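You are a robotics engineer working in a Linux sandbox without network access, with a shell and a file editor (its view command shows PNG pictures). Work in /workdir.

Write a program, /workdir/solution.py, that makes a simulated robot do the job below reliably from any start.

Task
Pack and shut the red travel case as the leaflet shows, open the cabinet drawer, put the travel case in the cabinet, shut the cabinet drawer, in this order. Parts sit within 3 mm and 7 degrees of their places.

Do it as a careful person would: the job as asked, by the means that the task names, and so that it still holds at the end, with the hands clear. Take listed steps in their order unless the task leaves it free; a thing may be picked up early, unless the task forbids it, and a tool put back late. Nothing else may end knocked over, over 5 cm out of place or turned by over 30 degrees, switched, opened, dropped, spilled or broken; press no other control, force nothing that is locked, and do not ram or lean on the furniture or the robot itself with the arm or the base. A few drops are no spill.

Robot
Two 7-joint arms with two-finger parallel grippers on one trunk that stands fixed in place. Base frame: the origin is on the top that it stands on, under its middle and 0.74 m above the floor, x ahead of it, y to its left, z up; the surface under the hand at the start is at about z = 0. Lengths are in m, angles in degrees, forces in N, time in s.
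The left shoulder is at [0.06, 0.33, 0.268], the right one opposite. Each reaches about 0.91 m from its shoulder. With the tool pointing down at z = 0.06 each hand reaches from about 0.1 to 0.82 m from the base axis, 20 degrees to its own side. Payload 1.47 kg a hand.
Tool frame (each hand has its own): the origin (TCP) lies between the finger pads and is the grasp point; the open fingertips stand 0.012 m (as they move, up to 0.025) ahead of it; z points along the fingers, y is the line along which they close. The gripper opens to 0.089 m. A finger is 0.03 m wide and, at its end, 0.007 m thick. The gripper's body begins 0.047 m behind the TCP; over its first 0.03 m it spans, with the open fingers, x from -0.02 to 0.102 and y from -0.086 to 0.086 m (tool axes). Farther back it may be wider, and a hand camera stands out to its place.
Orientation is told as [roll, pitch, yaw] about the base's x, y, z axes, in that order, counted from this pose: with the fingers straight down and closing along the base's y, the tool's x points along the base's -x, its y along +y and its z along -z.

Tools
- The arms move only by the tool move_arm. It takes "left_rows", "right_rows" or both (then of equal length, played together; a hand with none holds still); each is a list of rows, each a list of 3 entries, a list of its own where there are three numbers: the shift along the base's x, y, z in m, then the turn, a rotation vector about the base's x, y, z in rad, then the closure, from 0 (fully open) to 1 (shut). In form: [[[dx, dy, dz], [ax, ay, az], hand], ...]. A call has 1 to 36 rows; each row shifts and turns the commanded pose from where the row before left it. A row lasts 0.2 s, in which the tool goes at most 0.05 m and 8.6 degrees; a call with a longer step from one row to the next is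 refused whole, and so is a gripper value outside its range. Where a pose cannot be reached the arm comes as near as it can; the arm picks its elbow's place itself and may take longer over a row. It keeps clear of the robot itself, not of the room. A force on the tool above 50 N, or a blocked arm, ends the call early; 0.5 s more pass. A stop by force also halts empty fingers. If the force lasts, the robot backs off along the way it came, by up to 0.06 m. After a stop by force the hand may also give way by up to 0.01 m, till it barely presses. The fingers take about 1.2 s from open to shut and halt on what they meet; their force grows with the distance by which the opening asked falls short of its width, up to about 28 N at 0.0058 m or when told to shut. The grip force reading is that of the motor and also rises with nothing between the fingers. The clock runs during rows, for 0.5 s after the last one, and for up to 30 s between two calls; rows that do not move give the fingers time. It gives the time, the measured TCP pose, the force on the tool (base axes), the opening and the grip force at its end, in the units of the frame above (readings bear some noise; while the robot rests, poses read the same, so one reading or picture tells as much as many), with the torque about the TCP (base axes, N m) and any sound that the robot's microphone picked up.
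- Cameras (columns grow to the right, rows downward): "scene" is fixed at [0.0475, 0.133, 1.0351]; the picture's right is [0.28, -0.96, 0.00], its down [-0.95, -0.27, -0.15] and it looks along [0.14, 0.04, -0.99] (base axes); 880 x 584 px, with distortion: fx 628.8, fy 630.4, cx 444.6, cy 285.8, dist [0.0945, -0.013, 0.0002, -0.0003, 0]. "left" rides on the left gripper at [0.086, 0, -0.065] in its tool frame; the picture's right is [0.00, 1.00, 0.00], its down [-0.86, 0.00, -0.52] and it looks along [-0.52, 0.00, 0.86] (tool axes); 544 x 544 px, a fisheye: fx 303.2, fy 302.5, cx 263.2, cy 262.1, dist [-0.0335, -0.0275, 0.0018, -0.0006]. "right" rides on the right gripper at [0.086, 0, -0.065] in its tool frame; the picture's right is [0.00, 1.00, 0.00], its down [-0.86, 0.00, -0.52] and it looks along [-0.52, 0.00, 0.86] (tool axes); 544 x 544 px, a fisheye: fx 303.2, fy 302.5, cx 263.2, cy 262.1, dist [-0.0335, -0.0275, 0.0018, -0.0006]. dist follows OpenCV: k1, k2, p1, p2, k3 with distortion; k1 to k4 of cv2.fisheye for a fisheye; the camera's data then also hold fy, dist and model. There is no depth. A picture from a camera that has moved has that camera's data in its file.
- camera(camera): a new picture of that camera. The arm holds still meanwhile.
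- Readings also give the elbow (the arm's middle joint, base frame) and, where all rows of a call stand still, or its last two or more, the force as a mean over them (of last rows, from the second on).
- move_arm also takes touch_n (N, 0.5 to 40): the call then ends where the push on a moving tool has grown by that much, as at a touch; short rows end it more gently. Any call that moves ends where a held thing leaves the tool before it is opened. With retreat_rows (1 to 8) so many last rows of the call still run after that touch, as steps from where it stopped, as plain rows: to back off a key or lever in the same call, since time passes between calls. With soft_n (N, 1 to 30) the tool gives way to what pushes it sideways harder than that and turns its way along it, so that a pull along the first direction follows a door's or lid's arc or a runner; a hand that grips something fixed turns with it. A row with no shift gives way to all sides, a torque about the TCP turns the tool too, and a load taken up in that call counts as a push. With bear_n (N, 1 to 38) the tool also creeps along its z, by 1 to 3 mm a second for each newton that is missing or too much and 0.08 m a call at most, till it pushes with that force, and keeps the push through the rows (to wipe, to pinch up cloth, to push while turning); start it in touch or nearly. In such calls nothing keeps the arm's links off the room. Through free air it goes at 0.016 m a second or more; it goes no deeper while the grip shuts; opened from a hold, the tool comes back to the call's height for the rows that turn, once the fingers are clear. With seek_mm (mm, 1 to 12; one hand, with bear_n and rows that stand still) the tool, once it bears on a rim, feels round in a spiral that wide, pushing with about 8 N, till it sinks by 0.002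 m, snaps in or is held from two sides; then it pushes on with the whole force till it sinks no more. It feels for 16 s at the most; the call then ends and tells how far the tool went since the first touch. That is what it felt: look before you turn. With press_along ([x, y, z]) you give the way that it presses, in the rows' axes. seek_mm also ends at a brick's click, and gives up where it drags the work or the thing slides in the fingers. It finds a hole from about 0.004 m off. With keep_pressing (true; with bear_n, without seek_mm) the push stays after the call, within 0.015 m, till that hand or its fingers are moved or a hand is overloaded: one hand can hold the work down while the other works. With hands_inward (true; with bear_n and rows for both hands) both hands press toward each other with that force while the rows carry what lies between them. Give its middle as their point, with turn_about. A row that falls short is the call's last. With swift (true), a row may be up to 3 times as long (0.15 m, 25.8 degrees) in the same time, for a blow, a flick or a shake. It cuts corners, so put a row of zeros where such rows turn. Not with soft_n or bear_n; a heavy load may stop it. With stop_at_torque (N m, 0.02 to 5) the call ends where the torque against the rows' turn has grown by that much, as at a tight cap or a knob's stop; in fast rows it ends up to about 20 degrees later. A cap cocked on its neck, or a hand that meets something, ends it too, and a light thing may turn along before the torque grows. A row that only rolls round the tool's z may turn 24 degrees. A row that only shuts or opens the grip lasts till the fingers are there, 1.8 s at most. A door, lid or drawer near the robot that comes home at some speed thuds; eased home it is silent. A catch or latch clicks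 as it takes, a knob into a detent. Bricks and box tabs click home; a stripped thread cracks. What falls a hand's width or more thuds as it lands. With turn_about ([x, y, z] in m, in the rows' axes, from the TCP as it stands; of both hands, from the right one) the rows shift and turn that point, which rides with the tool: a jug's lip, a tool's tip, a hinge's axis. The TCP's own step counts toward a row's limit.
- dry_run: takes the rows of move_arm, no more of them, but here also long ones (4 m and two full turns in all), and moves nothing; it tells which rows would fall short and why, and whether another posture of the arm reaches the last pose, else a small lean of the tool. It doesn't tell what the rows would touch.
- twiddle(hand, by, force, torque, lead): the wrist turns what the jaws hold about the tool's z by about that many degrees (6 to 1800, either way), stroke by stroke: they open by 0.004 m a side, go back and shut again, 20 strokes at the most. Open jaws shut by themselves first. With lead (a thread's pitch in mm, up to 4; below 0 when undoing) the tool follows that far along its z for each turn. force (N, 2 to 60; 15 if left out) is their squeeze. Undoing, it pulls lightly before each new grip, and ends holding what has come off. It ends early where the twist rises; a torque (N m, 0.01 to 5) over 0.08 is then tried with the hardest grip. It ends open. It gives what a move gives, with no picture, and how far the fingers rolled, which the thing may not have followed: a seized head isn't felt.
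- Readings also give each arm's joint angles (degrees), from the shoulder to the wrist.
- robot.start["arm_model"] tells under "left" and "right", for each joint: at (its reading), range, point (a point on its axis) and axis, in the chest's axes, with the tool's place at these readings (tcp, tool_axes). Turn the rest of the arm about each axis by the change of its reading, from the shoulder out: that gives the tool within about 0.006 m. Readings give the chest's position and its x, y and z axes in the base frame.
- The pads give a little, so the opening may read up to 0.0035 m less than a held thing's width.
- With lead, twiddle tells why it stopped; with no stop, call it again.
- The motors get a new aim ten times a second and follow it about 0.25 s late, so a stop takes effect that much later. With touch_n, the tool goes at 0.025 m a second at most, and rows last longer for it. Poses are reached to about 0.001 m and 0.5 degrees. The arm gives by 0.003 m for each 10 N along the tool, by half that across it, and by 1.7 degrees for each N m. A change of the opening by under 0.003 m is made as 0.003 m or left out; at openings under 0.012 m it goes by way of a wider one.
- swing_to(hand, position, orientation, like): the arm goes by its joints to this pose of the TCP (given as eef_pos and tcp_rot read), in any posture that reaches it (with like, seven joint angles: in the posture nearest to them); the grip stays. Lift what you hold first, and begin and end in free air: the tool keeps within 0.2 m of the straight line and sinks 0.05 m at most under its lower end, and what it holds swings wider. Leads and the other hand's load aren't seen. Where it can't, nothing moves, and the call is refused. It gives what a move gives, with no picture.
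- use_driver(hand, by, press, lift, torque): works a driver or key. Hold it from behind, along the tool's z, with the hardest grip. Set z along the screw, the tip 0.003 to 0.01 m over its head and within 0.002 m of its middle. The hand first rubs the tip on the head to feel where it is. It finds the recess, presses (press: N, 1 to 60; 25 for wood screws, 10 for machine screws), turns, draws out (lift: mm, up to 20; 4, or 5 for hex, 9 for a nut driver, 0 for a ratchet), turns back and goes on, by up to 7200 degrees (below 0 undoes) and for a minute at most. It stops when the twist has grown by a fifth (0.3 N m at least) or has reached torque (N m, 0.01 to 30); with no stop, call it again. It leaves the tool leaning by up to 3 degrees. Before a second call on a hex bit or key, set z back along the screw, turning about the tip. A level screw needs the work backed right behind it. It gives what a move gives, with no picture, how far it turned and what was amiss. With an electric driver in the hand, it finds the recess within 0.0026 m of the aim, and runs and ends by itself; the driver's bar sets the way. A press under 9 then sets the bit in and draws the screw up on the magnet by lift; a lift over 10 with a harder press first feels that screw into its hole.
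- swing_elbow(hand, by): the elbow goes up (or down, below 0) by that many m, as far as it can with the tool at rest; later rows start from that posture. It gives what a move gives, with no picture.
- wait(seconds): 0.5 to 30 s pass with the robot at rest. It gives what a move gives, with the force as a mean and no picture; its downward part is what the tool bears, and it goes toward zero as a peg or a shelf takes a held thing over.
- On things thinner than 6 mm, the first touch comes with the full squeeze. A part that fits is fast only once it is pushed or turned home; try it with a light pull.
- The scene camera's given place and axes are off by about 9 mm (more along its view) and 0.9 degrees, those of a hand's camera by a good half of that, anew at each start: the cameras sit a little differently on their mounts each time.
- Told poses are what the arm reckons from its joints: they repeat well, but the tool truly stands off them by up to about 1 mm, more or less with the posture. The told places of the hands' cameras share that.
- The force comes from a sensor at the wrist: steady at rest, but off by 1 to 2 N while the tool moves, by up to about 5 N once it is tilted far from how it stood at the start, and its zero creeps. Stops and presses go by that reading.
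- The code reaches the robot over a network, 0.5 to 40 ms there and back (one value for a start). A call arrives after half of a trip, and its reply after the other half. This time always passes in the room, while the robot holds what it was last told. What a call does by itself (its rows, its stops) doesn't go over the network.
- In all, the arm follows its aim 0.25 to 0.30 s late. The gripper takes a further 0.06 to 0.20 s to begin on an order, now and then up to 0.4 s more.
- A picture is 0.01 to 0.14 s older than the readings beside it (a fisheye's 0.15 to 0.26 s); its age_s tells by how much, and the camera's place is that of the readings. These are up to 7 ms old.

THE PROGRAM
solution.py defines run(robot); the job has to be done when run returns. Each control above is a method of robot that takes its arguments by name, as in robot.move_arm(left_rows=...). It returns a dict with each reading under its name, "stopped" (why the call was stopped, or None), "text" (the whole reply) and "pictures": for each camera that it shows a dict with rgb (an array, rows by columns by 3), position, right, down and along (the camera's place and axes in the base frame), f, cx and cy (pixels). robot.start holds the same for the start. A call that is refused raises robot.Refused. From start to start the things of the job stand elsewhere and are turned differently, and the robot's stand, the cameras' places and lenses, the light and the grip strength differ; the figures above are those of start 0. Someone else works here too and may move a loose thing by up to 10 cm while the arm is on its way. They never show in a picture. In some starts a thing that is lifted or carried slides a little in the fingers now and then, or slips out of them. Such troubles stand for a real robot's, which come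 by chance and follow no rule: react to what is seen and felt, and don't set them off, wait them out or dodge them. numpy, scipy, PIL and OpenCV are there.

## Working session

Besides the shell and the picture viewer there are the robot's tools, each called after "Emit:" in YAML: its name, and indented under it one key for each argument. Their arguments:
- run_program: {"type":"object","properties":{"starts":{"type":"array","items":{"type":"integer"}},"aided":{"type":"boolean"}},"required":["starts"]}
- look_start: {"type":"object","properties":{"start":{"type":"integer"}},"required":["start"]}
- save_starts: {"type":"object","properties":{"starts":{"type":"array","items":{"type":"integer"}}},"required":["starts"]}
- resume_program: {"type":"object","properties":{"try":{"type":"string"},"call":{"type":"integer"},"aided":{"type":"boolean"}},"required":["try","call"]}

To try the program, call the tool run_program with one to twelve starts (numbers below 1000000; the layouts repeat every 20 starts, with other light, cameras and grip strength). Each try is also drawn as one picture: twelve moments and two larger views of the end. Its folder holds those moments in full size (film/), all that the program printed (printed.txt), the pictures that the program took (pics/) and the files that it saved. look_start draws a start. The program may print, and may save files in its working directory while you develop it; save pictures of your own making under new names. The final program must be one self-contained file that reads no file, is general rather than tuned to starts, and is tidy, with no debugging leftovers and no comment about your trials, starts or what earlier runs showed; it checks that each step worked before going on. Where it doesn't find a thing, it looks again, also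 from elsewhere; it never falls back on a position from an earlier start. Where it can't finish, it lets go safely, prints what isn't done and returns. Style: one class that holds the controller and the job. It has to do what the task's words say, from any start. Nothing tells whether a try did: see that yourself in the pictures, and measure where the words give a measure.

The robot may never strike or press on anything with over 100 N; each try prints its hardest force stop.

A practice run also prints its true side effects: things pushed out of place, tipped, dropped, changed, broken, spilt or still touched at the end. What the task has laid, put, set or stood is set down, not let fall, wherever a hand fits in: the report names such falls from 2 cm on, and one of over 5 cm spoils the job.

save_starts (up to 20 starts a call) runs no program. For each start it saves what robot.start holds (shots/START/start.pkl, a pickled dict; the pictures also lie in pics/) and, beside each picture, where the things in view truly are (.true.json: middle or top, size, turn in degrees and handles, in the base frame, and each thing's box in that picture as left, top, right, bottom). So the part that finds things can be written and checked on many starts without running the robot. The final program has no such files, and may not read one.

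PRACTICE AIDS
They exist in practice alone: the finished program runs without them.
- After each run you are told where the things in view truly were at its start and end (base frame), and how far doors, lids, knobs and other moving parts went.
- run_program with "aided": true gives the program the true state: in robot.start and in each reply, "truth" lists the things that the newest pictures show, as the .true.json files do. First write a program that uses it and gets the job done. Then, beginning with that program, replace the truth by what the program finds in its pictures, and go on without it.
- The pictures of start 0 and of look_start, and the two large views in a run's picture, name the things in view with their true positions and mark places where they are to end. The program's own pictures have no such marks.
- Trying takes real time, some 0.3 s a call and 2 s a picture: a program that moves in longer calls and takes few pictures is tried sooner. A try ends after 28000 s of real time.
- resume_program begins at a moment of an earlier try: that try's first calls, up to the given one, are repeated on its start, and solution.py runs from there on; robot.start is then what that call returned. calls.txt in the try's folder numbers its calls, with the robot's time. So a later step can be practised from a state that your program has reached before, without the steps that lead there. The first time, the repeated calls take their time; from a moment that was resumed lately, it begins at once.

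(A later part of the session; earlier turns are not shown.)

Emit:
run_program:
  starts: [400,401,402,403,404,405,406,407,408,409,410,411]
  aided: true

```text
start 400: the program ran to its end; ended at 1835 s after 1297 calls; force stops 0; side effects: none; picture: runs/116_start400/film.png
truly, at the start (base frame, m): travel case middle [0.162, 0.135, 0.007], turned 154.0 degrees; knurled cuticle pusher middle [0.143, -0.052, 0.02], turned -118.0 degrees; brass ear pick middle [0.228, -0.097, 0.02], turned -118.0 degrees; pocket nail file middle [0.172, -0.067, 0.02], turned -118.0 degrees; fingernail clipper middle [0.115, -0.037, 0.021], turned -118.0 degrees; slant tweezers middle [0.256, -0.112, 0.021], turned -118.0 degrees; toenail clipper middle [0.2, -0.082, 0.022], turned -118.0 degrees; cabinet drawer middle [0.366, 0.438, 0.034], slid to 0.0 (shut 0.0, open 0.135); one drawer cabinet middle [0.393, 0.429, 0.046], turned -108.0 degrees; manicure leaflet middle [0.57, 0.03, 0.133], turned -88.0 degrees; toenail clipper elastic middle [0.188, 0.139, 0.008], slid to -0.0 (shut 0.0, open 0.004); slant tweezers elastic middle [0.181, 0.124, 0.007], slid to -0.0 (shut 0.0, open 0.004); fingernail clipper elastic middle [0.174, 0.11, 0.007], slid to -0.0 (shut 0.0, open 0.004); pocket nail file elastic middle [0.163, 0.088, 0.009], slid to -0.0 (shut 0.0, open 0.004); brass ear pick elastic middle [0.156, 0.073, 0.009], slid to -0.0 (shut 0.0, open 0.004); knurled cuticle pusher elastic middle [0.149, 0.058, 0.009], slid to -0.0 (shut 0.0, open 0.004)
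truly, at the end (base frame, m): cabinet drawer middle [0.365, 0.437, 0.034], slid to 0.0 (shut 0.0, open 0.135); one drawer cabinet middle [0.393, 0.429, 0.046], turned -107.0 degrees
truly, parts that move: cabinet drawer slides from 0 (shut) to 135 (open) mm: 0 at the start, 0 to 135 on the way, 0 at the end; toenail clipper elastic slides from 0 (shut) to 4 (open) mm: -0 at the start, -0 to 0.5 on the way, 0.4 at the end; slant tweezers elastic slides from 0 (shut) to 4 (open) mm: -0 at the start, -0 to 0.5 on the way, 0.4 at the end; fingernail clipper elastic slides from 0 (shut) to 4 (open) mm: -0 at the start, -0 to 0.4 on the way, 0.3 at the end; pocket nail file elastic slides from 0 (shut) to 4 (open) mm: -0 at the start, -0 to 0.3 on the way, 0.3 at the end; brass ear pick elastic slides from 0 (shut) to 4 (open) mm: -0 at the start, -0 to 0.3 on the way, 0.3 at the end; knurled cuticle pusher elastic slides from 0 (shut) to 4 (open) mm: -0 at the start, -0 to 0.3 on the way, 0.3 at the end; travel case lid turns from 0 (shut) to 180 (open) degrees: 180 at the start, -0 to 181 on the way, -0 at the end
pack the ear pick: the right arm stopped: stopped in row 7 (right hand): the held thing left the tool; the commanded pose is now the measured one
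pack the ear pick: the right arm stopped: stopped in row 4 (right hand): the held thing left the tool; the commanded pose is now the measured one
pack the ear pick: the right arm stopped: stopped in row 1 (right hand): the held thing left the tool; the commanded pose is now the measured one
Done.

start 401: the program ran to its end; ended at 1226 s after 790 calls; force stops 0; side effects: none; picture: runs/116_start401/film.png
truly, at the start (base frame, m): travel case middle [0.329, -0.061, 0.007], turned -35.0 degrees; knurled cuticle pusher middle [0.241, -0.252, 0.02], turned -59.0 degrees; brass ear pick middle [0.323, -0.203, 0.02], turned -59.0 degrees; pocket nail file middle [0.268, -0.235, 0.02], turned -59.0 degrees; fingernail clipper middle [0.213, -0.268, 0.021], turned -59.0 degrees; slant tweezers middle [0.351, -0.186, 0.021], turned -59.0 degrees; toenail clipper middle [0.296, -0.219, 0.022], turned -59.0 degrees; cabinet drawer middle [0.328, 0.252, 0.034], slid to 0.0 (shut 0.0, open 0.135); one drawer cabinet middle [0.356, 0.257, 0.046], turned -81.0 degrees; knurled cuticle pusher elastic middle [0.353, 0.013, 0.009], slid to -0.0 (shut 0.0, open 0.004); brass ear pick elastic middle [0.343, -0.001, 0.009], slid to -0.0 (shut 0.0, open 0.004); travel case lid middle [0.361, -0.013, 0.004], turned to 180.0 degrees (shut 0.0, open 180.0); tool rest middle [0.282, -0.227, 0.009], turned -59.0 degrees; pocket nail file elastic middle [0.334, -0.014, 0.009], slid to -0.0 (shut 0.0, open 0.004); manicure leaflet middle [0.589, -0.24, 0.133], turned -81.0 degrees; fingernail clipper elastic middle [0.32, -0.034, 0.007], slid to -0.0 (shut 0.0, open 0.004)
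truly, at the end (base frame, m): cabinet drawer middle [0.36, 0.257, 0.034], slid to 0.0 (shut 0.0, open 0.135)
truly, parts that move: cabinet drawer slides from 0 (shut) to 135 (open) mm: 0 at the start, 0 to 135 on the way, 0 at the end; knurled cuticle pusher elastic slides from 0 (shut) to 4 (open) mm: -0 at the start, -0 to 0.3 on the way, 0.3 at the end; brass ear pick elastic slides from 0 (shut) to 4 (open) mm: -0 at the start, -0 to 0.3 on the way, 0.3 at the end; travel case lid turns from 0 (shut) to 180 (open) degrees: 180 at the start, -0 to 181 on the way, -0 at the end; pocket nail file elastic slides from 0 (shut) to 4 (open) mm: -0 at the start, -0 to 0.3 on the way, 0.3 at the end; fingernail clipper elastic slides from 0 (shut) to 4 (open) mm: -0 at the start, -0 to 0.4 on the way, 0.3 at the end; toenail clipper elastic slides from 0 (shut) to 4 (open) mm: -0 at the start, -0 to 0.4 on the way, 0.3 at the end; slant tweezers elastic slides from 0 (shut) to 4 (open) mm: -0 at the start, -0 to 0.5 on the way, 0.4 at the end
make room to work: the right arm stopped: stopped in row 11 (right hand): the held thing left the tool; the commanded pose is now the measured one
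Done.

start 402: the program ran to its end; ended at 1046 s after 672 calls; force stops 0; side effects: none; picture: runs/116_start402/film.png
truly, at the start (base frame, m): travel case middle [0.295, 0.043, 0.007], turned 86.0 degrees; knurled cuticle pusher middle [0.264, -0.227, 0.02], turned -81.0 degrees; brass ear pick middle [0.359, -0.212, 0.02], turned -81.0 degrees; pocket nail file middle [0.296, -0.222, 0.02], turned -81.0 degrees; fingernail clipper middle [0.233, -0.232, 0.021], turned -81.0 degrees; slant tweezers middle [0.391, -0.206, 0.021], turned -81.0 degrees; toenail clipper middle [0.328, -0.217, 0.022], turned -81.0 degrees; cabinet drawer middle [0.37, 0.321, 0.034], slid to 0.0 (shut 0.0, open 0.135); one drawer cabinet middle [0.396, 0.309, 0.046], turned -115.0 degrees; manicure leaflet middle [0.611, -0.135, 0.133], turned -90.0 degrees; toenail clipper elastic middle [0.309, 0.02, 0.008], slid to -0.0 (shut 0.0, open 0.004); travel case lid middle [0.237, 0.047, 0.004], turned to 180.0 degrees (shut 0.0, open 180.0); slant tweezers elastic middle [0.292, 0.021, 0.007], slid to -0.0 (shut 0.0, open 0.004); fingernail clipper elastic middle [0.276, 0.022, 0.007], slid to -0.0 (shut 0.0, open 0.004); pocket nail file elastic middle [0.252, 0.024, 0.009], slid to -0.0 (shut 0.0, open 0.004); brass ear pick elastic middle [0.236, 0.025, 0.009], slid to -0.0 (shut 0.0, open 0.004)
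truly, at the end (base frame, m): cabinet drawer middle [0.37, 0.321, 0.034], slid to -0.0 (shut 0.0, open 0.135); one drawer cabinet middle [0.396, 0.309, 0.046], turned -115.0 degrees
truly, parts that move: cabinet drawer slides from 0 (shut) to 135 (open) mm: 0 at the start, 0 to 135 on the way, -0 at the end; toenail clipper elastic slides from 0 (shut) to 4 (open) mm: -0 at the start, -0 to 0.4 on the way, 0.4 at the end; travel case lid turns from 0 (shut) to 180 (open) degrees: 180 at the start, -0 to 181 on the way, -0 at the end; slant tweezers elastic slides from 0 (shut) to 4 (open) mm: -0 at the start, -0 to 0.5 on the way, 0.5 at the end; fingernail clipper elastic slides from 0 (shut) to 4 (open) mm: -0 at the start, -0 to 0.4 on the way, 0.3 at the end; pocket nail file elastic slides from 0 (shut) to 4 (open) mm: -0 at the start, -0 to 0.3 on the way, 0.3 at the end; brass ear pick elastic slides from 0 (shut) to 4 (open) mm: -0 at the start, -0 to 0.3 on the way, 0.3 at the end; knurled cuticle pusher elastic slides from 0 (shut) to 4 (open) mm: -0 at the start, -0 to 0.3 on the way, 0.3 at the end
Done.

start 403: the program ran to its end; ended at 1675 s after 1143 calls; force stops 0; side effects: none; picture: runs/116_start403/film.png
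truly, at the start (base frame, m): travel case middle [0.315, 0.017, 0.007], turned 7.0 degrees; knurled cuticle pusher middle [0.314, -0.146, 0.02], turned -121.0 degrees; brass ear pick middle [0.396, -0.196, 0.02], turned -121.0 degrees; pocket nail file middle [0.341, -0.163, 0.02], turned -121.0 degrees; fingernail clipper middle [0.286, -0.129, 0.021], turned -121.0 degrees; slant tweezers middle [0.423, -0.213, 0.021], turned -121.0 degrees; toenail clipper middle [0.368, -0.179, 0.022], turned -121.0 degrees; cabinet drawer middle [0.47, 0.379, 0.034], slid to 0.0 (shut 0.0, open 0.135); manicure leaflet middle [0.603, -0.066, 0.133], turned -94.0 degrees; one drawer cabinet middle [0.499, 0.382, 0.046], turned -84.0 degrees; tool rest middle [0.355, -0.171, 0.009], turned -121.0 degrees; toenail clipper elastic middle [0.296, -0.001, 0.008], slid to -0.0 (shut 0.0, open 0.004); slant tweezers elastic middle [0.294, 0.016, 0.007], slid to -0.0 (shut 0.0, open 0.004); fingernail clipper elastic middle [0.292, 0.031, 0.007], slid to -0.0 (shut 0.0, open 0.004); pocket nail file elastic middle [0.289, 0.056, 0.009], slid to -0.0 (shut 0.0, open 0.004); travel case lid middle [0.309, 0.075, 0.004], turned to 180.0 degrees (shut 0.0, open 180.0)
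truly, at the end (base frame, m): travel case middle [0.467, 0.379, 0.03], turned -84.0 degrees; cabinet drawer middle [0.47, 0.379, 0.034], slid to -0.0 (shut 0.0, open 0.135); travel case lid middle [0.467, 0.379, 0.046], turned to -0.0 degrees (shut 0.0, open 180.0); one drawer cabinet middle [0.499, 0.382, 0.046], turned -84.0 degrees
truly, parts that move: cabinet drawer slides from 0 (shut) to 135 (open) mm: 0 at the start, 0 to 132.9 on the way, -0 at the end; toenail clipper elastic slides from 0 (shut) to 4 (open) mm: -0 at the start, -0 to 0.4 on the way, 0.3 at the end; slant tweezers elastic slides from 0 (shut) to 4 (open) mm: -0 at the start, -0 to 0.5 on the way, 0.4 at the end; fingernail clipper elastic slides from 0 (shut) to 4 (open) mm: -0 at the start, -0 to 0.4 on the way, 0.3 at the end; pocket nail file elastic slides from 0 (shut) to 4 (open) mm: -0 at the start, -0 to 0.3 on the way, 0.3 at the end; travel case lid turns from 0 (shut) to 180 (open) degrees: 180 at the start, -0 to 181 on the way, -0 at the end; knurled cuticle pusher elastic slides from 0 (shut) to 4 (open) mm: -0 at the start, -0 to 0.3 on the way, 0.3 at the end; brass ear pick elastic slides from 0 (shut) to 4 (open) mm: -0 at the start, -0 to 0.3 on the way, 0.3 at the end
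pack the cuticle pusher: the right arm stopped: stopped in row 9 (right hand): the held thing left the tool; the commanded pose is now the measured one
pack the cuticle pusher: the right arm stopped: stopped in row 19 (right hand): the held thing left the tool; the commanded pose is now the measured one
Done.

start 404: the program ran to its end; ended at 1358 s after 888 calls; force stops 0; side effects: none; picture: runs/116_start404/film.png
truly, at the start (base frame, m): travel case middle [0.203, 0.089, 0.007], turned -26.0 degrees; knurled cuticle pusher middle [0.253, -0.087, 0.02], turned -111.0 degrees; brass ear pick middle [0.343, -0.121, 0.02], turned -111.0 degrees; pocket nail file middle [0.283, -0.098, 0.02], turned -111.0 degrees; fingernail clipper middle [0.223, -0.076, 0.021], turned -111.0 degrees; slant tweezers middle [0.373, -0.132, 0.021], turned -111.0 degrees; toenail clipper middle [0.313, -0.11, 0.022], turned -111.0 degrees; cabinet drawer middle [0.438, 0.335, 0.034], slid to 0.0 (shut 0.0, open 0.135); one drawer cabinet middle [0.463, 0.321, 0.046], turned -120.0 degrees; manicure leaflet middle [0.553, -0.102, 0.133], turned -82.0 degrees; tool rest middle [0.298, -0.104, 0.009], turned -111.0 degrees; travel case lid middle [0.229, 0.141, 0.004], turned to 180.0 degrees (shut 0.0, open 180.0); pocket nail file elastic middle [0.202, 0.136, 0.009], slid to -0.0 (shut 0.0, open 0.004); brass ear pick elastic middle [0.209, 0.151, 0.009], slid to -0.0 (shut 0.0, open 0.004); fingernail clipper elastic middle [0.191, 0.114, 0.007], slid to -0.0 (shut 0.0, open 0.004); knurled cuticle pusher elastic middle [0.216, 0.165, 0.009], slid to -0.0 (shut 0.0, open 0.004)
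truly, at the end (base frame, m): cabinet drawer middle [0.438, 0.335, 0.034], slid to -0.0 (shut 0.0, open 0.135)
truly, parts that move: cabinet drawer slides from 0 (shut) to 135 (open) mm: 0 at the start, 0 to 135 on the way, -0 at the end; travel case lid turns from 0 (shut) to 180 (open) degrees: 180 at the start, -0 to 181 on the way, -0 at the end; pocket nail file elastic slides from 0 (shut) to 4 (open) mm: -0 at the start, -0 to 0.3 on the way, 0.3 at the end; brass ear pick elastic slides from 0 (shut) to 4 (open) mm: -0 at the start, -0 to 0.3 on the way, 0.3 at the end; fingernail clipper elastic slides from 0 (shut) to 4 (open) mm: -0 at the start, -0 to 0.4 on the way, 0.3 at the end; knurled cuticle pusher elastic slides from 0 (shut) to 4 (open) mm: -0 at the start, -0 to 0.3 on the way, 0.3 at the end; toenail clipper elastic slides from 0 (shut) to 4 (open) mm: -0 at the start, -0 to 0.4 on the way, 0.3 at the end; slant tweezers elastic slides from 0 (shut) to 4 (open) mm: -0 at the start, -0 to 0.5 on the way, 0.4 at the end
Done.

start 405: the program ran to its end; ended at 1401 s after 959 calls; force stops 0; side effects: none; picture: runs/116_start405/film.png
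truly, at the start (base frame, m): travel case middle [0.358, -0.07, 0.007], turned 7.0 degrees; knurled cuticle pusher middle [0.301, -0.208, 0.02], turned -91.0 degrees; brass ear pick middle [0.397, -0.21, 0.02], turned -91.0 degrees; pocket nail file middle [0.333, -0.208, 0.02], turned -91.0 degrees; fingernail clipper middle [0.269, -0.207, 0.021], turned -91.0 degrees; slant tweezers middle [0.429, -0.21, 0.021], turned -91.0 degrees; toenail clipper middle [0.365, -0.209, 0.022], turned -91.0 degrees; cabinet drawer middle [0.425, 0.261, 0.034], slid to 0.0 (shut 0.0, open 0.135); one drawer cabinet middle [0.454, 0.26, 0.046], turned -93.0 degrees; tool rest middle [0.349, -0.209, 0.009], turned -91.0 degrees; toenail clipper elastic middle [0.338, -0.088, 0.008], slid to -0.0 (shut 0.0, open 0.004); slant tweezers elastic middle [0.336, -0.072, 0.007], slid to -0.0 (shut 0.0, open 0.004); fingernail clipper elastic middle [0.334, -0.056, 0.007], slid to -0.0 (shut 0.0, open 0.004); pocket nail file elastic middle [0.331, -0.032, 0.009], slid to -0.0 (shut 0.0, open 0.004); knurled cuticle pusher elastic middle [0.326, 0.001, 0.009], slid to -0.0 (shut 0.0, open 0.004); brass ear pick elastic middle [0.328, -0.015, 0.009], slid to -0.0 (shut 0.0, open 0.004)
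truly, at the end (base frame, m): cabinet drawer middle [0.424, 0.263, 0.034], slid to -0.0 (shut 0.0, open 0.135)
truly, parts that move: cabinet drawer slides from 0 (shut) to 135 (open) mm: 0 at the start, 0 to 135 on the way, -0 at the end; toenail clipper elastic slides from 0 (shut) to 4 (open) mm: -0 at the start, -0 to 0.4 on the way, 0.3 at the end; slant tweezers elastic slides from 0 (shut) to 4 (open) mm: -0 at the start, -0 to 0.4 on the way, 0.4 at the end; fingernail clipper elastic slides from 0 (shut) to 4 (open) mm: -0 at the start, -0 to 0.4 on the way, 0.3 at the end; pocket nail file elastic slides from 0 (shut) to 4 (open) mm: -0 at the start, -0 to 0.3 on the way, 0.3 at the end; knurled cuticle pusher elastic slides from 0 (shut) to 4 (open) mm: -0 at the start, -0 to 0.3 on the way, 0.3 at the end; brass ear pick elastic slides from 0 (shut) to 4 (open) mm: -0 at the start, -0 to 0.3 on the way, 0.3 at the end; travel case lid turns from 0 (shut) to 180 (open) degrees: 180 at the start, -0 to 181 on the way, -0 at the end
pack the cuticle pusher: the right arm stopped: stopped in row 16 (right hand): the held thing left the tool; the commanded pose is now the measured one
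Done.

start 406: the program ran to its end; ended at 1391 s after 900 calls; force stops 0; side effects: none; picture: runs/116_start406/film.png
truly, at the start (base frame, m): travel case middle [0.406, -0.07, 0.007], turned -4.0 degrees; knurled cuticle pusher middle [0.311, -0.305, 0.02], turned -81.0 degrees; brass ear pick middle [0.406, -0.29, 0.02], turned -81.0 degrees; pocket nail file middle [0.342, -0.3, 0.02], turned -81.0 degrees; fingernail clipper middle [0.279, -0.31, 0.021], turned -81.0 degrees; slant tweezers middle [0.437, -0.285, 0.021], turned -81.0 degrees; toenail clipper middle [0.374, -0.295, 0.022], turned -81.0 degrees; cabinet drawer middle [0.367, 0.246, 0.034], slid to 0.0 (shut 0.0, open 0.135); manicure leaflet middle [0.628, -0.228, 0.133], turned -96.0 degrees; one drawer cabinet middle [0.391, 0.23, 0.046], turned -124.0 degrees; toenail clipper elastic middle [0.383, -0.084, 0.008], slid to -0.0 (shut 0.0, open 0.004); slant tweezers elastic middle [0.384, -0.068, 0.007], slid to -0.0 (shut 0.0, open 0.004); fingernail clipper elastic middle [0.385, -0.052, 0.007], slid to -0.0 (shut 0.0, open 0.004); tool rest middle [0.358, -0.297, 0.009], turned -81.0 degrees; pocket nail file elastic middle [0.387, -0.027, 0.009], slid to -0.0 (shut 0.0, open 0.004); brass ear pick elastic middle [0.388, -0.011, 0.009], slid to -0.0 (shut 0.0, open 0.004)
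truly, at the end (base frame, m): cabinet drawer middle [0.366, 0.246, 0.034], slid to 0.0 (shut 0.0, open 0.135)
truly, parts that move: cabinet drawer slides from 0 (shut) to 135 (open) mm: 0 at the start, 0 to 135 on the way, 0 at the end; toenail clipper elastic slides from 0 (shut) to 4 (open) mm: -0 at the start, -0 to 0.4 on the way, 0.3 at the end; slant tweezers elastic slides from 0 (shut) to 4 (open) mm: -0 at the start, -0 to 0.5 on the way, 0.4 at the end; fingernail clipper elastic slides from 0 (shut) to 4 (open) mm: -0 at the start, -0 to 0.5 on the way, 0.3 at the end; pocket nail file elastic slides from 0 (shut) to 4 (open) mm: -0 at the start, -0 to 0.3 on the way, 0.3 at the end; brass ear pick elastic slides from 0 (shut) to 4 (open) mm: -0 at the start, -0 to 0.3 on the way, 0.3 at the end; knurled cuticle pusher elastic slides from 0 (shut) to 4 (open) mm: -0 at the start, -0 to 0.3 on the way, 0.3 at the end; travel case lid turns from 0 (shut) to 180 (open) degrees: 180 at the start, -0 to 181 on the way, -0 at the end
Done.

start 407: the program ran to its end; ended at 1692 s after 1082 calls; force stops 0; side effects: none; picture: runs/116_start407/film.png
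truly, at the start (base frame, m): travel case middle [0.251, -0.046, 0.007], turned 84.0 degrees; knurled cuticle pusher middle [0.113, -0.184, 0.02], turned -89.0 degrees; brass ear pick middle [0.209, -0.183, 0.02], turned -89.0 degrees; pocket nail file middle [0.145, -0.184, 0.02], turned -89.0 degrees; fingernail clipper middle [0.081, -0.185, 0.021], turned -89.0 degrees; slant tweezers middle [0.241, -0.182, 0.021], turned -89.0 degrees; toenail clipper middle [0.177, -0.183, 0.022], turned -89.0 degrees; cabinet drawer middle [0.331, 0.279, 0.034], slid to 0.0 (shut 0.0, open 0.135); manicure leaflet middle [0.542, -0.181, 0.133], turned -81.0 degrees; one drawer cabinet middle [0.358, 0.287, 0.046], turned -72.0 degrees; toenail clipper elastic middle [0.264, -0.069, 0.008], slid to -0.0 (shut 0.0, open 0.004); slant tweezers elastic middle [0.248, -0.068, 0.007], slid to -0.0 (shut 0.0, open 0.004); fingernail clipper elastic middle [0.232, -0.066, 0.007], slid to -0.0 (shut 0.0, open 0.004); pocket nail file elastic middle [0.207, -0.064, 0.009], slid to -0.0 (shut 0.0, open 0.004); brass ear pick elastic middle [0.191, -0.062, 0.009], slid to -0.0 (shut 0.0, open 0.004); travel case lid middle [0.193, -0.04, 0.004], turned to 180.0 degrees (shut 0.0, open 180.0)
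truly, at the end (base frame, m): cabinet drawer middle [0.362, 0.297, 0.034], slid to 0.0 (shut 0.0, open 0.135); one drawer cabinet middle [0.39, 0.305, 0.046], turned -75.0 degrees
truly, parts that move: cabinet drawer slides from 0 (shut) to 135 (open) mm: 0 at the start, 0 to 135 on the way, 0 at the end; toenail clipper elastic slides from 0 (shut) to 4 (open) mm: -0 at the start, -0 to 0.5 on the way, 0.4 at the end; slant tweezers elastic slides from 0 (shut) to 4 (open) mm: -0 at the start, -0 to 0.5 on the way, 0.4 at the end; fingernail clipper elastic slides from 0 (shut) to 4 (open) mm: -0 at the start, -0 to 0.4 on the way, 0.3 at the end; pocket nail file elastic slides from 0 (shut) to 4 (open) mm: -0 at the start, -0 to 0.3 on the way, 0.3 at the end; brass ear pick elastic slides from 0 (shut) to 4 (open) mm: -0 at the start, -0 to 0.3 on the way, 0.3 at the end; travel case lid turns from 0 (shut) to 180 (open) degrees: 180 at the start, -0 to 181 on the way, -0 at the end; knurled cuticle pusher elastic slides from 0 (shut) to 4 (open) mm: -0 at the start, -0 to 0.3 on the way, 0.3 at the end
Done.

start 408: the program ran to its end; ended at 1319 s after 864 calls; force stops 0; side effects: none; picture: runs/116_start408/film.png
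truly, at the start (base frame, m): travel case middle [0.304, -0.028, 0.007], turned -74.0 degrees; knurled cuticle pusher middle [0.235, -0.201, 0.02], turned -83.0 degrees; brass ear pick middle [0.33, -0.189, 0.02], turned -83.0 degrees; pocket nail file middle [0.266, -0.197, 0.02], turned -83.0 degrees; fingernail clipper middle [0.203, -0.205, 0.021], turned -83.0 degrees; slant tweezers middle [0.362, -0.185, 0.021], turned -83.0 degrees; toenail clipper middle [0.298, -0.193, 0.022], turned -83.0 degrees; cabinet drawer middle [0.401, 0.362, 0.034], slid to 0.0 (shut 0.0, open 0.135); manicure leaflet middle [0.534, -0.071, 0.133], turned -81.0 degrees; one drawer cabinet middle [0.429, 0.356, 0.046], turned -102.0 degrees; knurled cuticle pusher elastic middle [0.37, 0.013, 0.009], slid to -0.0 (shut 0.0, open 0.004); travel case lid middle [0.36, -0.012, 0.004], turned to 180.0 degrees (shut 0.0, open 180.0); brass ear pick elastic middle [0.354, 0.009, 0.009], slid to -0.0 (shut 0.0, open 0.004); pocket nail file elastic middle [0.338, 0.005, 0.009], slid to -0.0 (shut 0.0, open 0.004); fingernail clipper elastic middle [0.315, -0.002, 0.007], slid to -0.0 (shut 0.0, open 0.004); slant tweezers elastic middle [0.299, -0.006, 0.007], slid to -0.0 (shut 0.0, open 0.004)
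truly, at the end (base frame, m): cabinet drawer middle [0.4, 0.361, 0.034], slid to 0.0 (shut 0.0, open 0.135); one drawer cabinet middle [0.428, 0.356, 0.046], turned -101.0 degrees
truly, parts that move: cabinet drawer slides from 0 (shut) to 135 (open) mm: 0 at the start, 0 to 135 on the way, 0 at the end; knurled cuticle pusher elastic slides from 0 (shut) to 4 (open) mm: -0 at the start, -0 to 0.3 on the way, 0.3 at the end; travel case lid turns from 0 (shut) to 180 (open) degrees: 180 at the start, -0 to 181 on the way, -0 at the end; brass ear pick elastic slides from 0 (shut) to 4 (open) mm: -0 at the start, -0 to 0.3 on the way, 0.3 at the end; pocket nail file elastic slides from 0 (shut) to 4 (open) mm: -0 at the start, -0 to 0.3 on the way, 0.3 at the end; fingernail clipper elastic slides from 0 (shut) to 4 (open) mm: -0 at the start, -0 to 0.5 on the way, 0.4 at the end; slant tweezers elastic slides from 0 (shut) to 4 (open) mm: -0 at the start, -0 to 0.5 on the way, 0.4 at the end; toenail clipper elastic slides from 0 (shut) to 4 (open) mm: -0 at the start, -0 to 0.4 on the way, 0.3 at the end
Done.

start 409: the program ran to its end; ended at 1288 s after 848 calls; force stops 0; side effects: none; picture: runs/116_start409/film.png
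truly, at the start (base frame, m): travel case middle [0.354, -0.166, 0.007], turned 95.0 degrees; knurled cuticle pusher middle [0.099, -0.192, 0.02], turned -90.0 degrees; brass ear pick middle [0.195, -0.192, 0.02], turned -90.0 degrees; pocket nail file middle [0.131, -0.192, 0.02], turned -90.0 degrees; fingernail clipper middle [0.067, -0.192, 0.021], turned -90.0 degrees; slant tweezers middle [0.227, -0.192, 0.021], turned -90.0 degrees; toenail clipper middle [0.163, -0.192, 0.022], turned -90.0 degrees; cabinet drawer middle [0.372, 0.206, 0.034], slid to 0.0 (shut 0.0, open 0.135); manicure leaflet middle [0.542, -0.197, 0.133], turned -87.0 degrees; toenail clipper elastic middle [0.371, -0.187, 0.008], slid to -0.0 (shut 0.0, open 0.004); one drawer cabinet middle [0.401, 0.209, 0.046], turned -84.0 degrees; slant tweezers elastic middle [0.355, -0.188, 0.007], slid to -0.0 (shut 0.0, open 0.004); fingernail clipper elastic middle [0.339, -0.19, 0.007], slid to -0.0 (shut 0.0, open 0.004); pocket nail file elastic middle [0.315, -0.192, 0.009], slid to -0.0 (shut 0.0, open 0.004); brass ear pick elastic middle [0.298, -0.194, 0.009], slid to -0.0 (shut 0.0, open 0.004); knurled cuticle pusher elastic middle [0.282, -0.195, 0.009], slid to -0.0 (shut 0.0, open 0.004)
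truly, at the end (base frame, m): cabinet drawer middle [0.372, 0.206, 0.034], slid to 0.0 (shut 0.0, open 0.135)
truly, parts that move: cabinet drawer slides from 0 (shut) to 135 (open) mm: 0 at the start, 0 to 135 on the way, 0 at the end; toenail clipper elastic slides from 0 (shut) to 4 (open) mm: -0 at the start, -0 to 0.6 on the way, 0.5 at the end; slant tweezers elastic slides from 0 (shut) to 4 (open) mm: -0 at the start, -0 to 0.5 on the way, 0.5 at the end; fingernail clipper elastic slides from 0 (shut) to 4 (open) mm: -0 at the start, -0 to 0.6 on the way, 0.4 at the end; pocket nail file elastic slides from 0 (shut) to 4 (open) mm: -0 at the start, -0 to 0.3 on the way, 0.3 at the end; brass ear pick elastic slides from 0 (shut) to 4 (open) mm: -0 at the start, -0 to 0.3 on the way, 0.3 at the end; knurled cuticle pusher elastic slides from 0 (shut) to 4 (open) mm: -0 at the start, -0 to 0.3 on the way, 0.3 at the end; travel case lid turns from 0 (shut) to 180 (open) degrees: 180 at the start, -0 to 181 on the way, -0 at the end
Done.

start 410: the program ran to its end; ended at 1410 s after 930 calls; force stops 0; side effects: none; picture: runs/116_start410/film.png
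truly, at the start (base frame, m): travel case middle [0.414, -0.084, 0.007], turned 6.0 degrees; knurled cuticle pusher middle [0.348, -0.182, 0.02], turned -95.0 degrees; brass ear pick middle [0.444, -0.191, 0.02], turned -95.0 degrees; pocket nail file middle [0.38, -0.185, 0.02], turned -95.0 degrees; fingernail clipper middle [0.317, -0.179, 0.021], turned -95.0 degrees; slant tweezers middle [0.476, -0.194, 0.021], turned -95.0 degrees; toenail clipper middle [0.412, -0.188, 0.022], turned -95.0 degrees; cabinet drawer middle [0.378, 0.232, 0.034], slid to 0.0 (shut 0.0, open 0.135); one drawer cabinet middle [0.407, 0.232, 0.046], turned -90.0 degrees; manicure leaflet middle [0.632, -0.146, 0.133], turned -92.0 degrees; tool rest middle [0.396, -0.186, 0.009], turned -95.0 degrees; toenail clipper elastic middle [0.394, -0.102, 0.008], slid to -0.0 (shut 0.0, open 0.004); slant tweezers elastic middle [0.392, -0.085, 0.007], slid to -0.0 (shut 0.0, open 0.004); fingernail clipper elastic middle [0.39, -0.069, 0.007], slid to -0.0 (shut 0.0, open 0.004); pocket nail file elastic middle [0.388, -0.045, 0.009], slid to -0.0 (shut 0.0, open 0.004); brass ear pick elastic middle [0.386, -0.029, 0.009], slid to -0.0 (shut 0.0, open 0.004)
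truly, at the end (base frame, m): travel case middle [0.375, 0.23, 0.03], turned -90.0 degrees; cabinet drawer middle [0.378, 0.232, 0.034], slid to -0.0 (shut 0.0, open 0.135)
truly, parts that move: cabinet drawer slides from 0 (shut) to 135 (open) mm: 0 at the start, 0 to 135 on the way, -0 at the end; toenail clipper elastic slides from 0 (shut) to 4 (open) mm: -0 at the start, -0 to 0.5 on the way, 0.4 at the end; slant tweezers elastic slides from 0 (shut) to 4 (open) mm: -0 at the start, -0 to 0.5 on the way, 0.4 at the end; fingernail clipper elastic slides from 0 (shut) to 4 (open) mm: -0 at the start, -0 to 0.4 on the way, 0.2 at the end; pocket nail file elastic slides from 0 (shut) to 4 (open) mm: -0 at the start, -0 to 0.3 on the way, 0.3 at the end; brass ear pick elastic slides from 0 (shut) to 4 (open) mm: -0 at the start, -0 to 0.3 on the way, 0.3 at the end; knurled cuticle pusher elastic slides from 0 (shut) to 4 (open) mm: -0 at the start, -0 to 0.3 on the way, 0.3 at the end; travel case lid turns from 0 (shut) to 180 (open) degrees: 180 at the start, -0 to 181 on the way, -0 at the end
Done.

start 411: the program ran to its end; ended at 1540 s after 1027 calls; force stops 0; side effects: none; picture: runs/116_start411/film.png
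truly, at the start (base frame, m): travel case middle [0.321, -0.062, 0.007], turned -41.0 degrees; knurled cuticle pusher middle [0.181, -0.222, 0.02], turned -96.0 degrees; brass ear pick middle [0.276, -0.232, 0.02], turned -96.0 degrees; pocket nail file middle [0.213, -0.225, 0.02], turned -96.0 degrees; fingernail clipper middle [0.149, -0.219, 0.021], turned -96.0 degrees; slant tweezers middle [0.308, -0.235, 0.021], turned -96.0 degrees; toenail clipper middle [0.244, -0.228, 0.022], turned -96.0 degrees; cabinet drawer middle [0.384, 0.248, 0.034], slid to 0.0 (shut 0.0, open 0.135); one drawer cabinet middle [0.411, 0.256, 0.046], turned -73.0 degrees; knurled cuticle pusher elastic middle [0.353, 0.009, 0.009], slid to -0.0 (shut 0.0, open 0.004); brass ear pick elastic middle [0.342, -0.004, 0.009], slid to -0.0 (shut 0.0, open 0.004); pocket nail file elastic middle [0.332, -0.016, 0.009], slid to -0.0 (shut 0.0, open 0.004); travel case lid middle [0.359, -0.018, 0.004], turned to 180.0 degrees (shut 0.0, open 180.0); manicure leaflet middle [0.581, -0.174, 0.133], turned -79.0 degrees; fingernail clipper elastic middle [0.316, -0.035, 0.007], slid to -0.0 (shut 0.0, open 0.004); slant tweezers elastic middle [0.305, -0.047, 0.007], slid to -0.0 (shut 0.0, open 0.004)
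truly, at the end (base frame, m): cabinet drawer middle [0.384, 0.248, 0.034], slid to 0.0 (shut 0.0, open 0.135)
truly, parts that move: cabinet drawer slides from 0 (shut) to 135 (open) mm: 0 at the start, 0 to 135 on the way, 0 at the end; knurled cuticle pusher elastic slides from 0 (shut) to 4 (open) mm: -0 at the start, -0 to 0.3 on the way, 0.3 at the end; brass ear pick elastic slides from 0 (shut) to 4 (open) mm: -0 at the start, -0 to 0.3 on the way, 0.3 at the end; pocket nail file elastic slides from 0 (shut) to 4 (open) mm: -0 at the start, -0 to 0.3 on the way, 0.3 at the end; travel case lid turns from 0 (shut) to 180 (open) degrees: 180 at the start, -0 to 181 on the way, -0 at the end; fingernail clipper elastic slides from 0 (shut) to 4 (open) mm: -0 at the start, -0 to 0.5 on the way, 0.3 at the end; slant tweezers elastic slides from 0 (shut) to 4 (open) mm: -0 at the start, -0 to 0.5 on the way, 0.4 at the end; toenail clipper elastic slides from 0 (shut) to 4 (open) mm: -0 at the start, -0 to 0.4 on the way, 0.3 at the end
make room to work: the right arm stopped: stopped in row 13 (right hand): the held thing left the tool; the commanded pose is now the measured one
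pack the cuticle pusher: the right arm stopped: stopped in row 4 (right hand): the held thing left the tool; the commanded pose is now the measured one
Done.
```

```bash
cd /workdir && python dev/t17.py 116; python dev/t23.py 116; wc -l solution.py
```

```text
116_start400 |  1.2/ 1.6  1.2/ 1.0  |  1.2/ 1.4  0.4/ 0.0  |  0.8/ 1.1  0.8/ 1.0  |  1.6/ 1.0  0.4/-0.9  |  0.4/ 0.2  0.4/ 0.0  |  0.4/ 0.6  0.4/-0.9 
116_start401 | -0.4/-0.2  0.8/ 0.4  |  0.4/ 0.7 -0.8/-0.8  |  0.8/ 1.3  0.8/ 0.9  |  0.4/ 0.7 -0.4/-0.1  |  0.8/ 0.7  0.4/ 0.2  | -0.4/-0.0  0.4/ 0.0 
116_start402 | -0.4/-0.3  0.8/ 0.7  |  0.4/ 1.0 -0.8/-1.1  | -0.4/-0.1  1.2/ 0.4  |  0.8/ 1.1 -0.8/-1.2  |  0.4/ 0.5  0.0/-0.8  | -0.8/-0.7  0.0/-0.4 
116_start403 |  0.4/ 0.4  0.8/ 0.3  | -0.4/-0.8 -0.4/-0.9  |  0.4/ 0.8  0.4/-0.6  |  1.2/ 1.3 -0.4/-0.8  |  1.2/ 1.0  0.0/-1.1  |  0.8/ 1.5  0.4/-0.6 
116_start404 | -1.2/-1.1  0.4/ 0.4  |  0.0/ 0.5 -0.4/-0.6  |  0.8/ 0.6  0.8/ 0.6  |  1.2/ 1.5  0.0/-0.5  |  0.8/ 1.1  0.4/-0.0  |  0.0/ 0.4  0.4/-0.0 
116_start405 |  0.0/-0.3  0.8/ 0.7  |  0.8/ 0.9  0.0/ 0.3  |  0.4/ 0.6  0.8/ 1.2  |  0.8/ 1.0  0.4/ 0.3  |  0.8/ 1.2  0.8/-0.0  |  0.8/ 1.4  0.8/ 0.5 
116_start406 |  1.2/ 1.2  0.8/ 0.8  | -0.8/-0.4 -0.8/-1.2  |  1.2/ 0.7  0.4/-0.3  |  0.8/ 0.3  0.4/-0.5  |  1.2/ 0.5  0.0/-0.8  |  0.8/ 0.7  0.0/-0.3 
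116_start407 |  0.0/ 0.4  0.8/ 1.3  |  0.4/ 0.9  0.0/ 0.1  |  0.4/ 0.8  0.8/ 1.0  |  1.2/ 1.5 -0.4/-0.6  |  0.0/-0.0  0.0/-0.5  |  0.4/ 0.0  0.0/ 0.1 
116_start408 | -0.4/-0.3  0.8/ 0.8  |  0.8/ 0.5 -0.4/-0.5  |  1.2/ 0.7  1.2/ 1.0  |  0.0/-0.9  0.0/-0.5  |  1.2/ 1.1  0.4/ 0.0  |  0.0/ 0.2  0.4/ 0.4 
116_start409 |  0.0/-0.4  0.8/ 0.5  | -0.8/-1.0  0.0/-0.1  | -1.6/-1.9  0.8/ 1.3  | -0.8/-1.4  0.4/-0.3  | -0.8/-0.9  0.0/ 0.1  | -0.8/-1.0  0.0/-0.5 
116_start410 | -0.4/-0.6  0.8/ 0.9  |  0.4/ 0.9 -0.8/-0.8  |  0.4/-0.0  0.8/ 0.9  |  1.6/ 1.7 -0.4/-0.7  |  0.4/ 0.1  0.0/-0.8  |  0.4/ 0.2  0.4/ 0.3 
116_start411 |  0.4/ 0.9  0.0/ 0.1  |  0.4/ 1.1  0.4/ 0.5  |  1.2/ 2.1  0.8/ 0.5  |  0.4/ 0.8  0.4/ 0.1  |  0.8/ 0.7  0.0/-0.7  |  0.0/ 0.1  0.4/-0.3 
cuticle pusher       true [ 0.1  0.7 -0.8] [0.8 0.3 0.9] true-seen [ 0.1 -0.1  0.1] [0.3 0.2 0.4]
ear pick             true [ 0.5 -0.4 -0.1] [0.8 0.6 1. ] true-seen [ 0.2 -0.1 -0. ] [0.4 0.2 0.4]
nail file            true [0.6 0.7 1.1] [0.9 0.6 0.9] true-seen [ 0.1 -0.1 -0.1] [0.4 0.5 0.4]
fingernail clipper   true [ 0.7 -0.5 -0.1] [0.9 0.4 0.2] true-seen [-0.1 -0.4 -0.1] [0.4 0.4 0.2]
toenail clipper      true [ 0.5 -0.4  0. ] [0.6 0.4 0. ] true-seen [-0.1 -0.6 -0.1] [0.3 0.3 0.3]
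tweezers             true [ 0.3 -0.1 -0. ] [0.7 0.4 0.4] true-seen [ 0.1 -0.4  0. ] [0.3 0.4 0.3]
cuticle pusher       12 end [ 0.   1.1 -0.8] [0.8 0.3 0.9] change [-0.1  0.3  0.1] [0.3 0.3 0.3] [0.5 0.9 0.7]
ear pick             12 end [ 0.6 -0.  -0. ] [0.6 0.5 0.8] change [0.1 0.3 0.1] [0.2 0.2 0.3] [0.4 0.6 0.7]
nail file            12 end [0.7 1.1 1.2] [0.6 0.3 1.1] change [0.1 0.4 0.1] [0.3 0.3 0.3] [0.7 1.1 0.7]
fingernail clipper   12 end [ 1.1 -0.3 -0.1] [0.5 0.5 0.2] change [ 0.3  0.1 -0. ] [0.4 0.3 0.1] [1.  0.6 0.3]
toenail clipper      12 end [ 0.6 -0.3  0. ] [0.5 0.5 0.1] change [ 0.  -0.1  0. ] [0.3 0.3 0. ] [0.6 0.6 0.2]
tweezers             12 end [ 0.4 -0.1 -0.2] [0.4 0.4 0.3] change [ 0.1 -0.1 -0.1] [0.2 0.3 0.2] [0.5 0.5 0.7]
1956 solution.py
```

```bash
cd /workdir && cat dev/mk.sh
```

```text
#!/bin/sh
# mk.sh final | mk.sh [STOP] [extra.py]
cd /workdir; cat dev/a_head.py dev/b_geo.py dev/c_vis.py dev/d_plan.py dev/e_job.py > dev/main.py
if [ "$1" = final ]; then cp dev/main.py solution.py; else (cat dev/main.py dev/shim.py; echo "STOP = ${1:-99}; VERB = True"; [ -n "$2" ] && cat $2) > solution.py; fi
python -c "import ast;ast.parse(open('solution.py').read())"
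```

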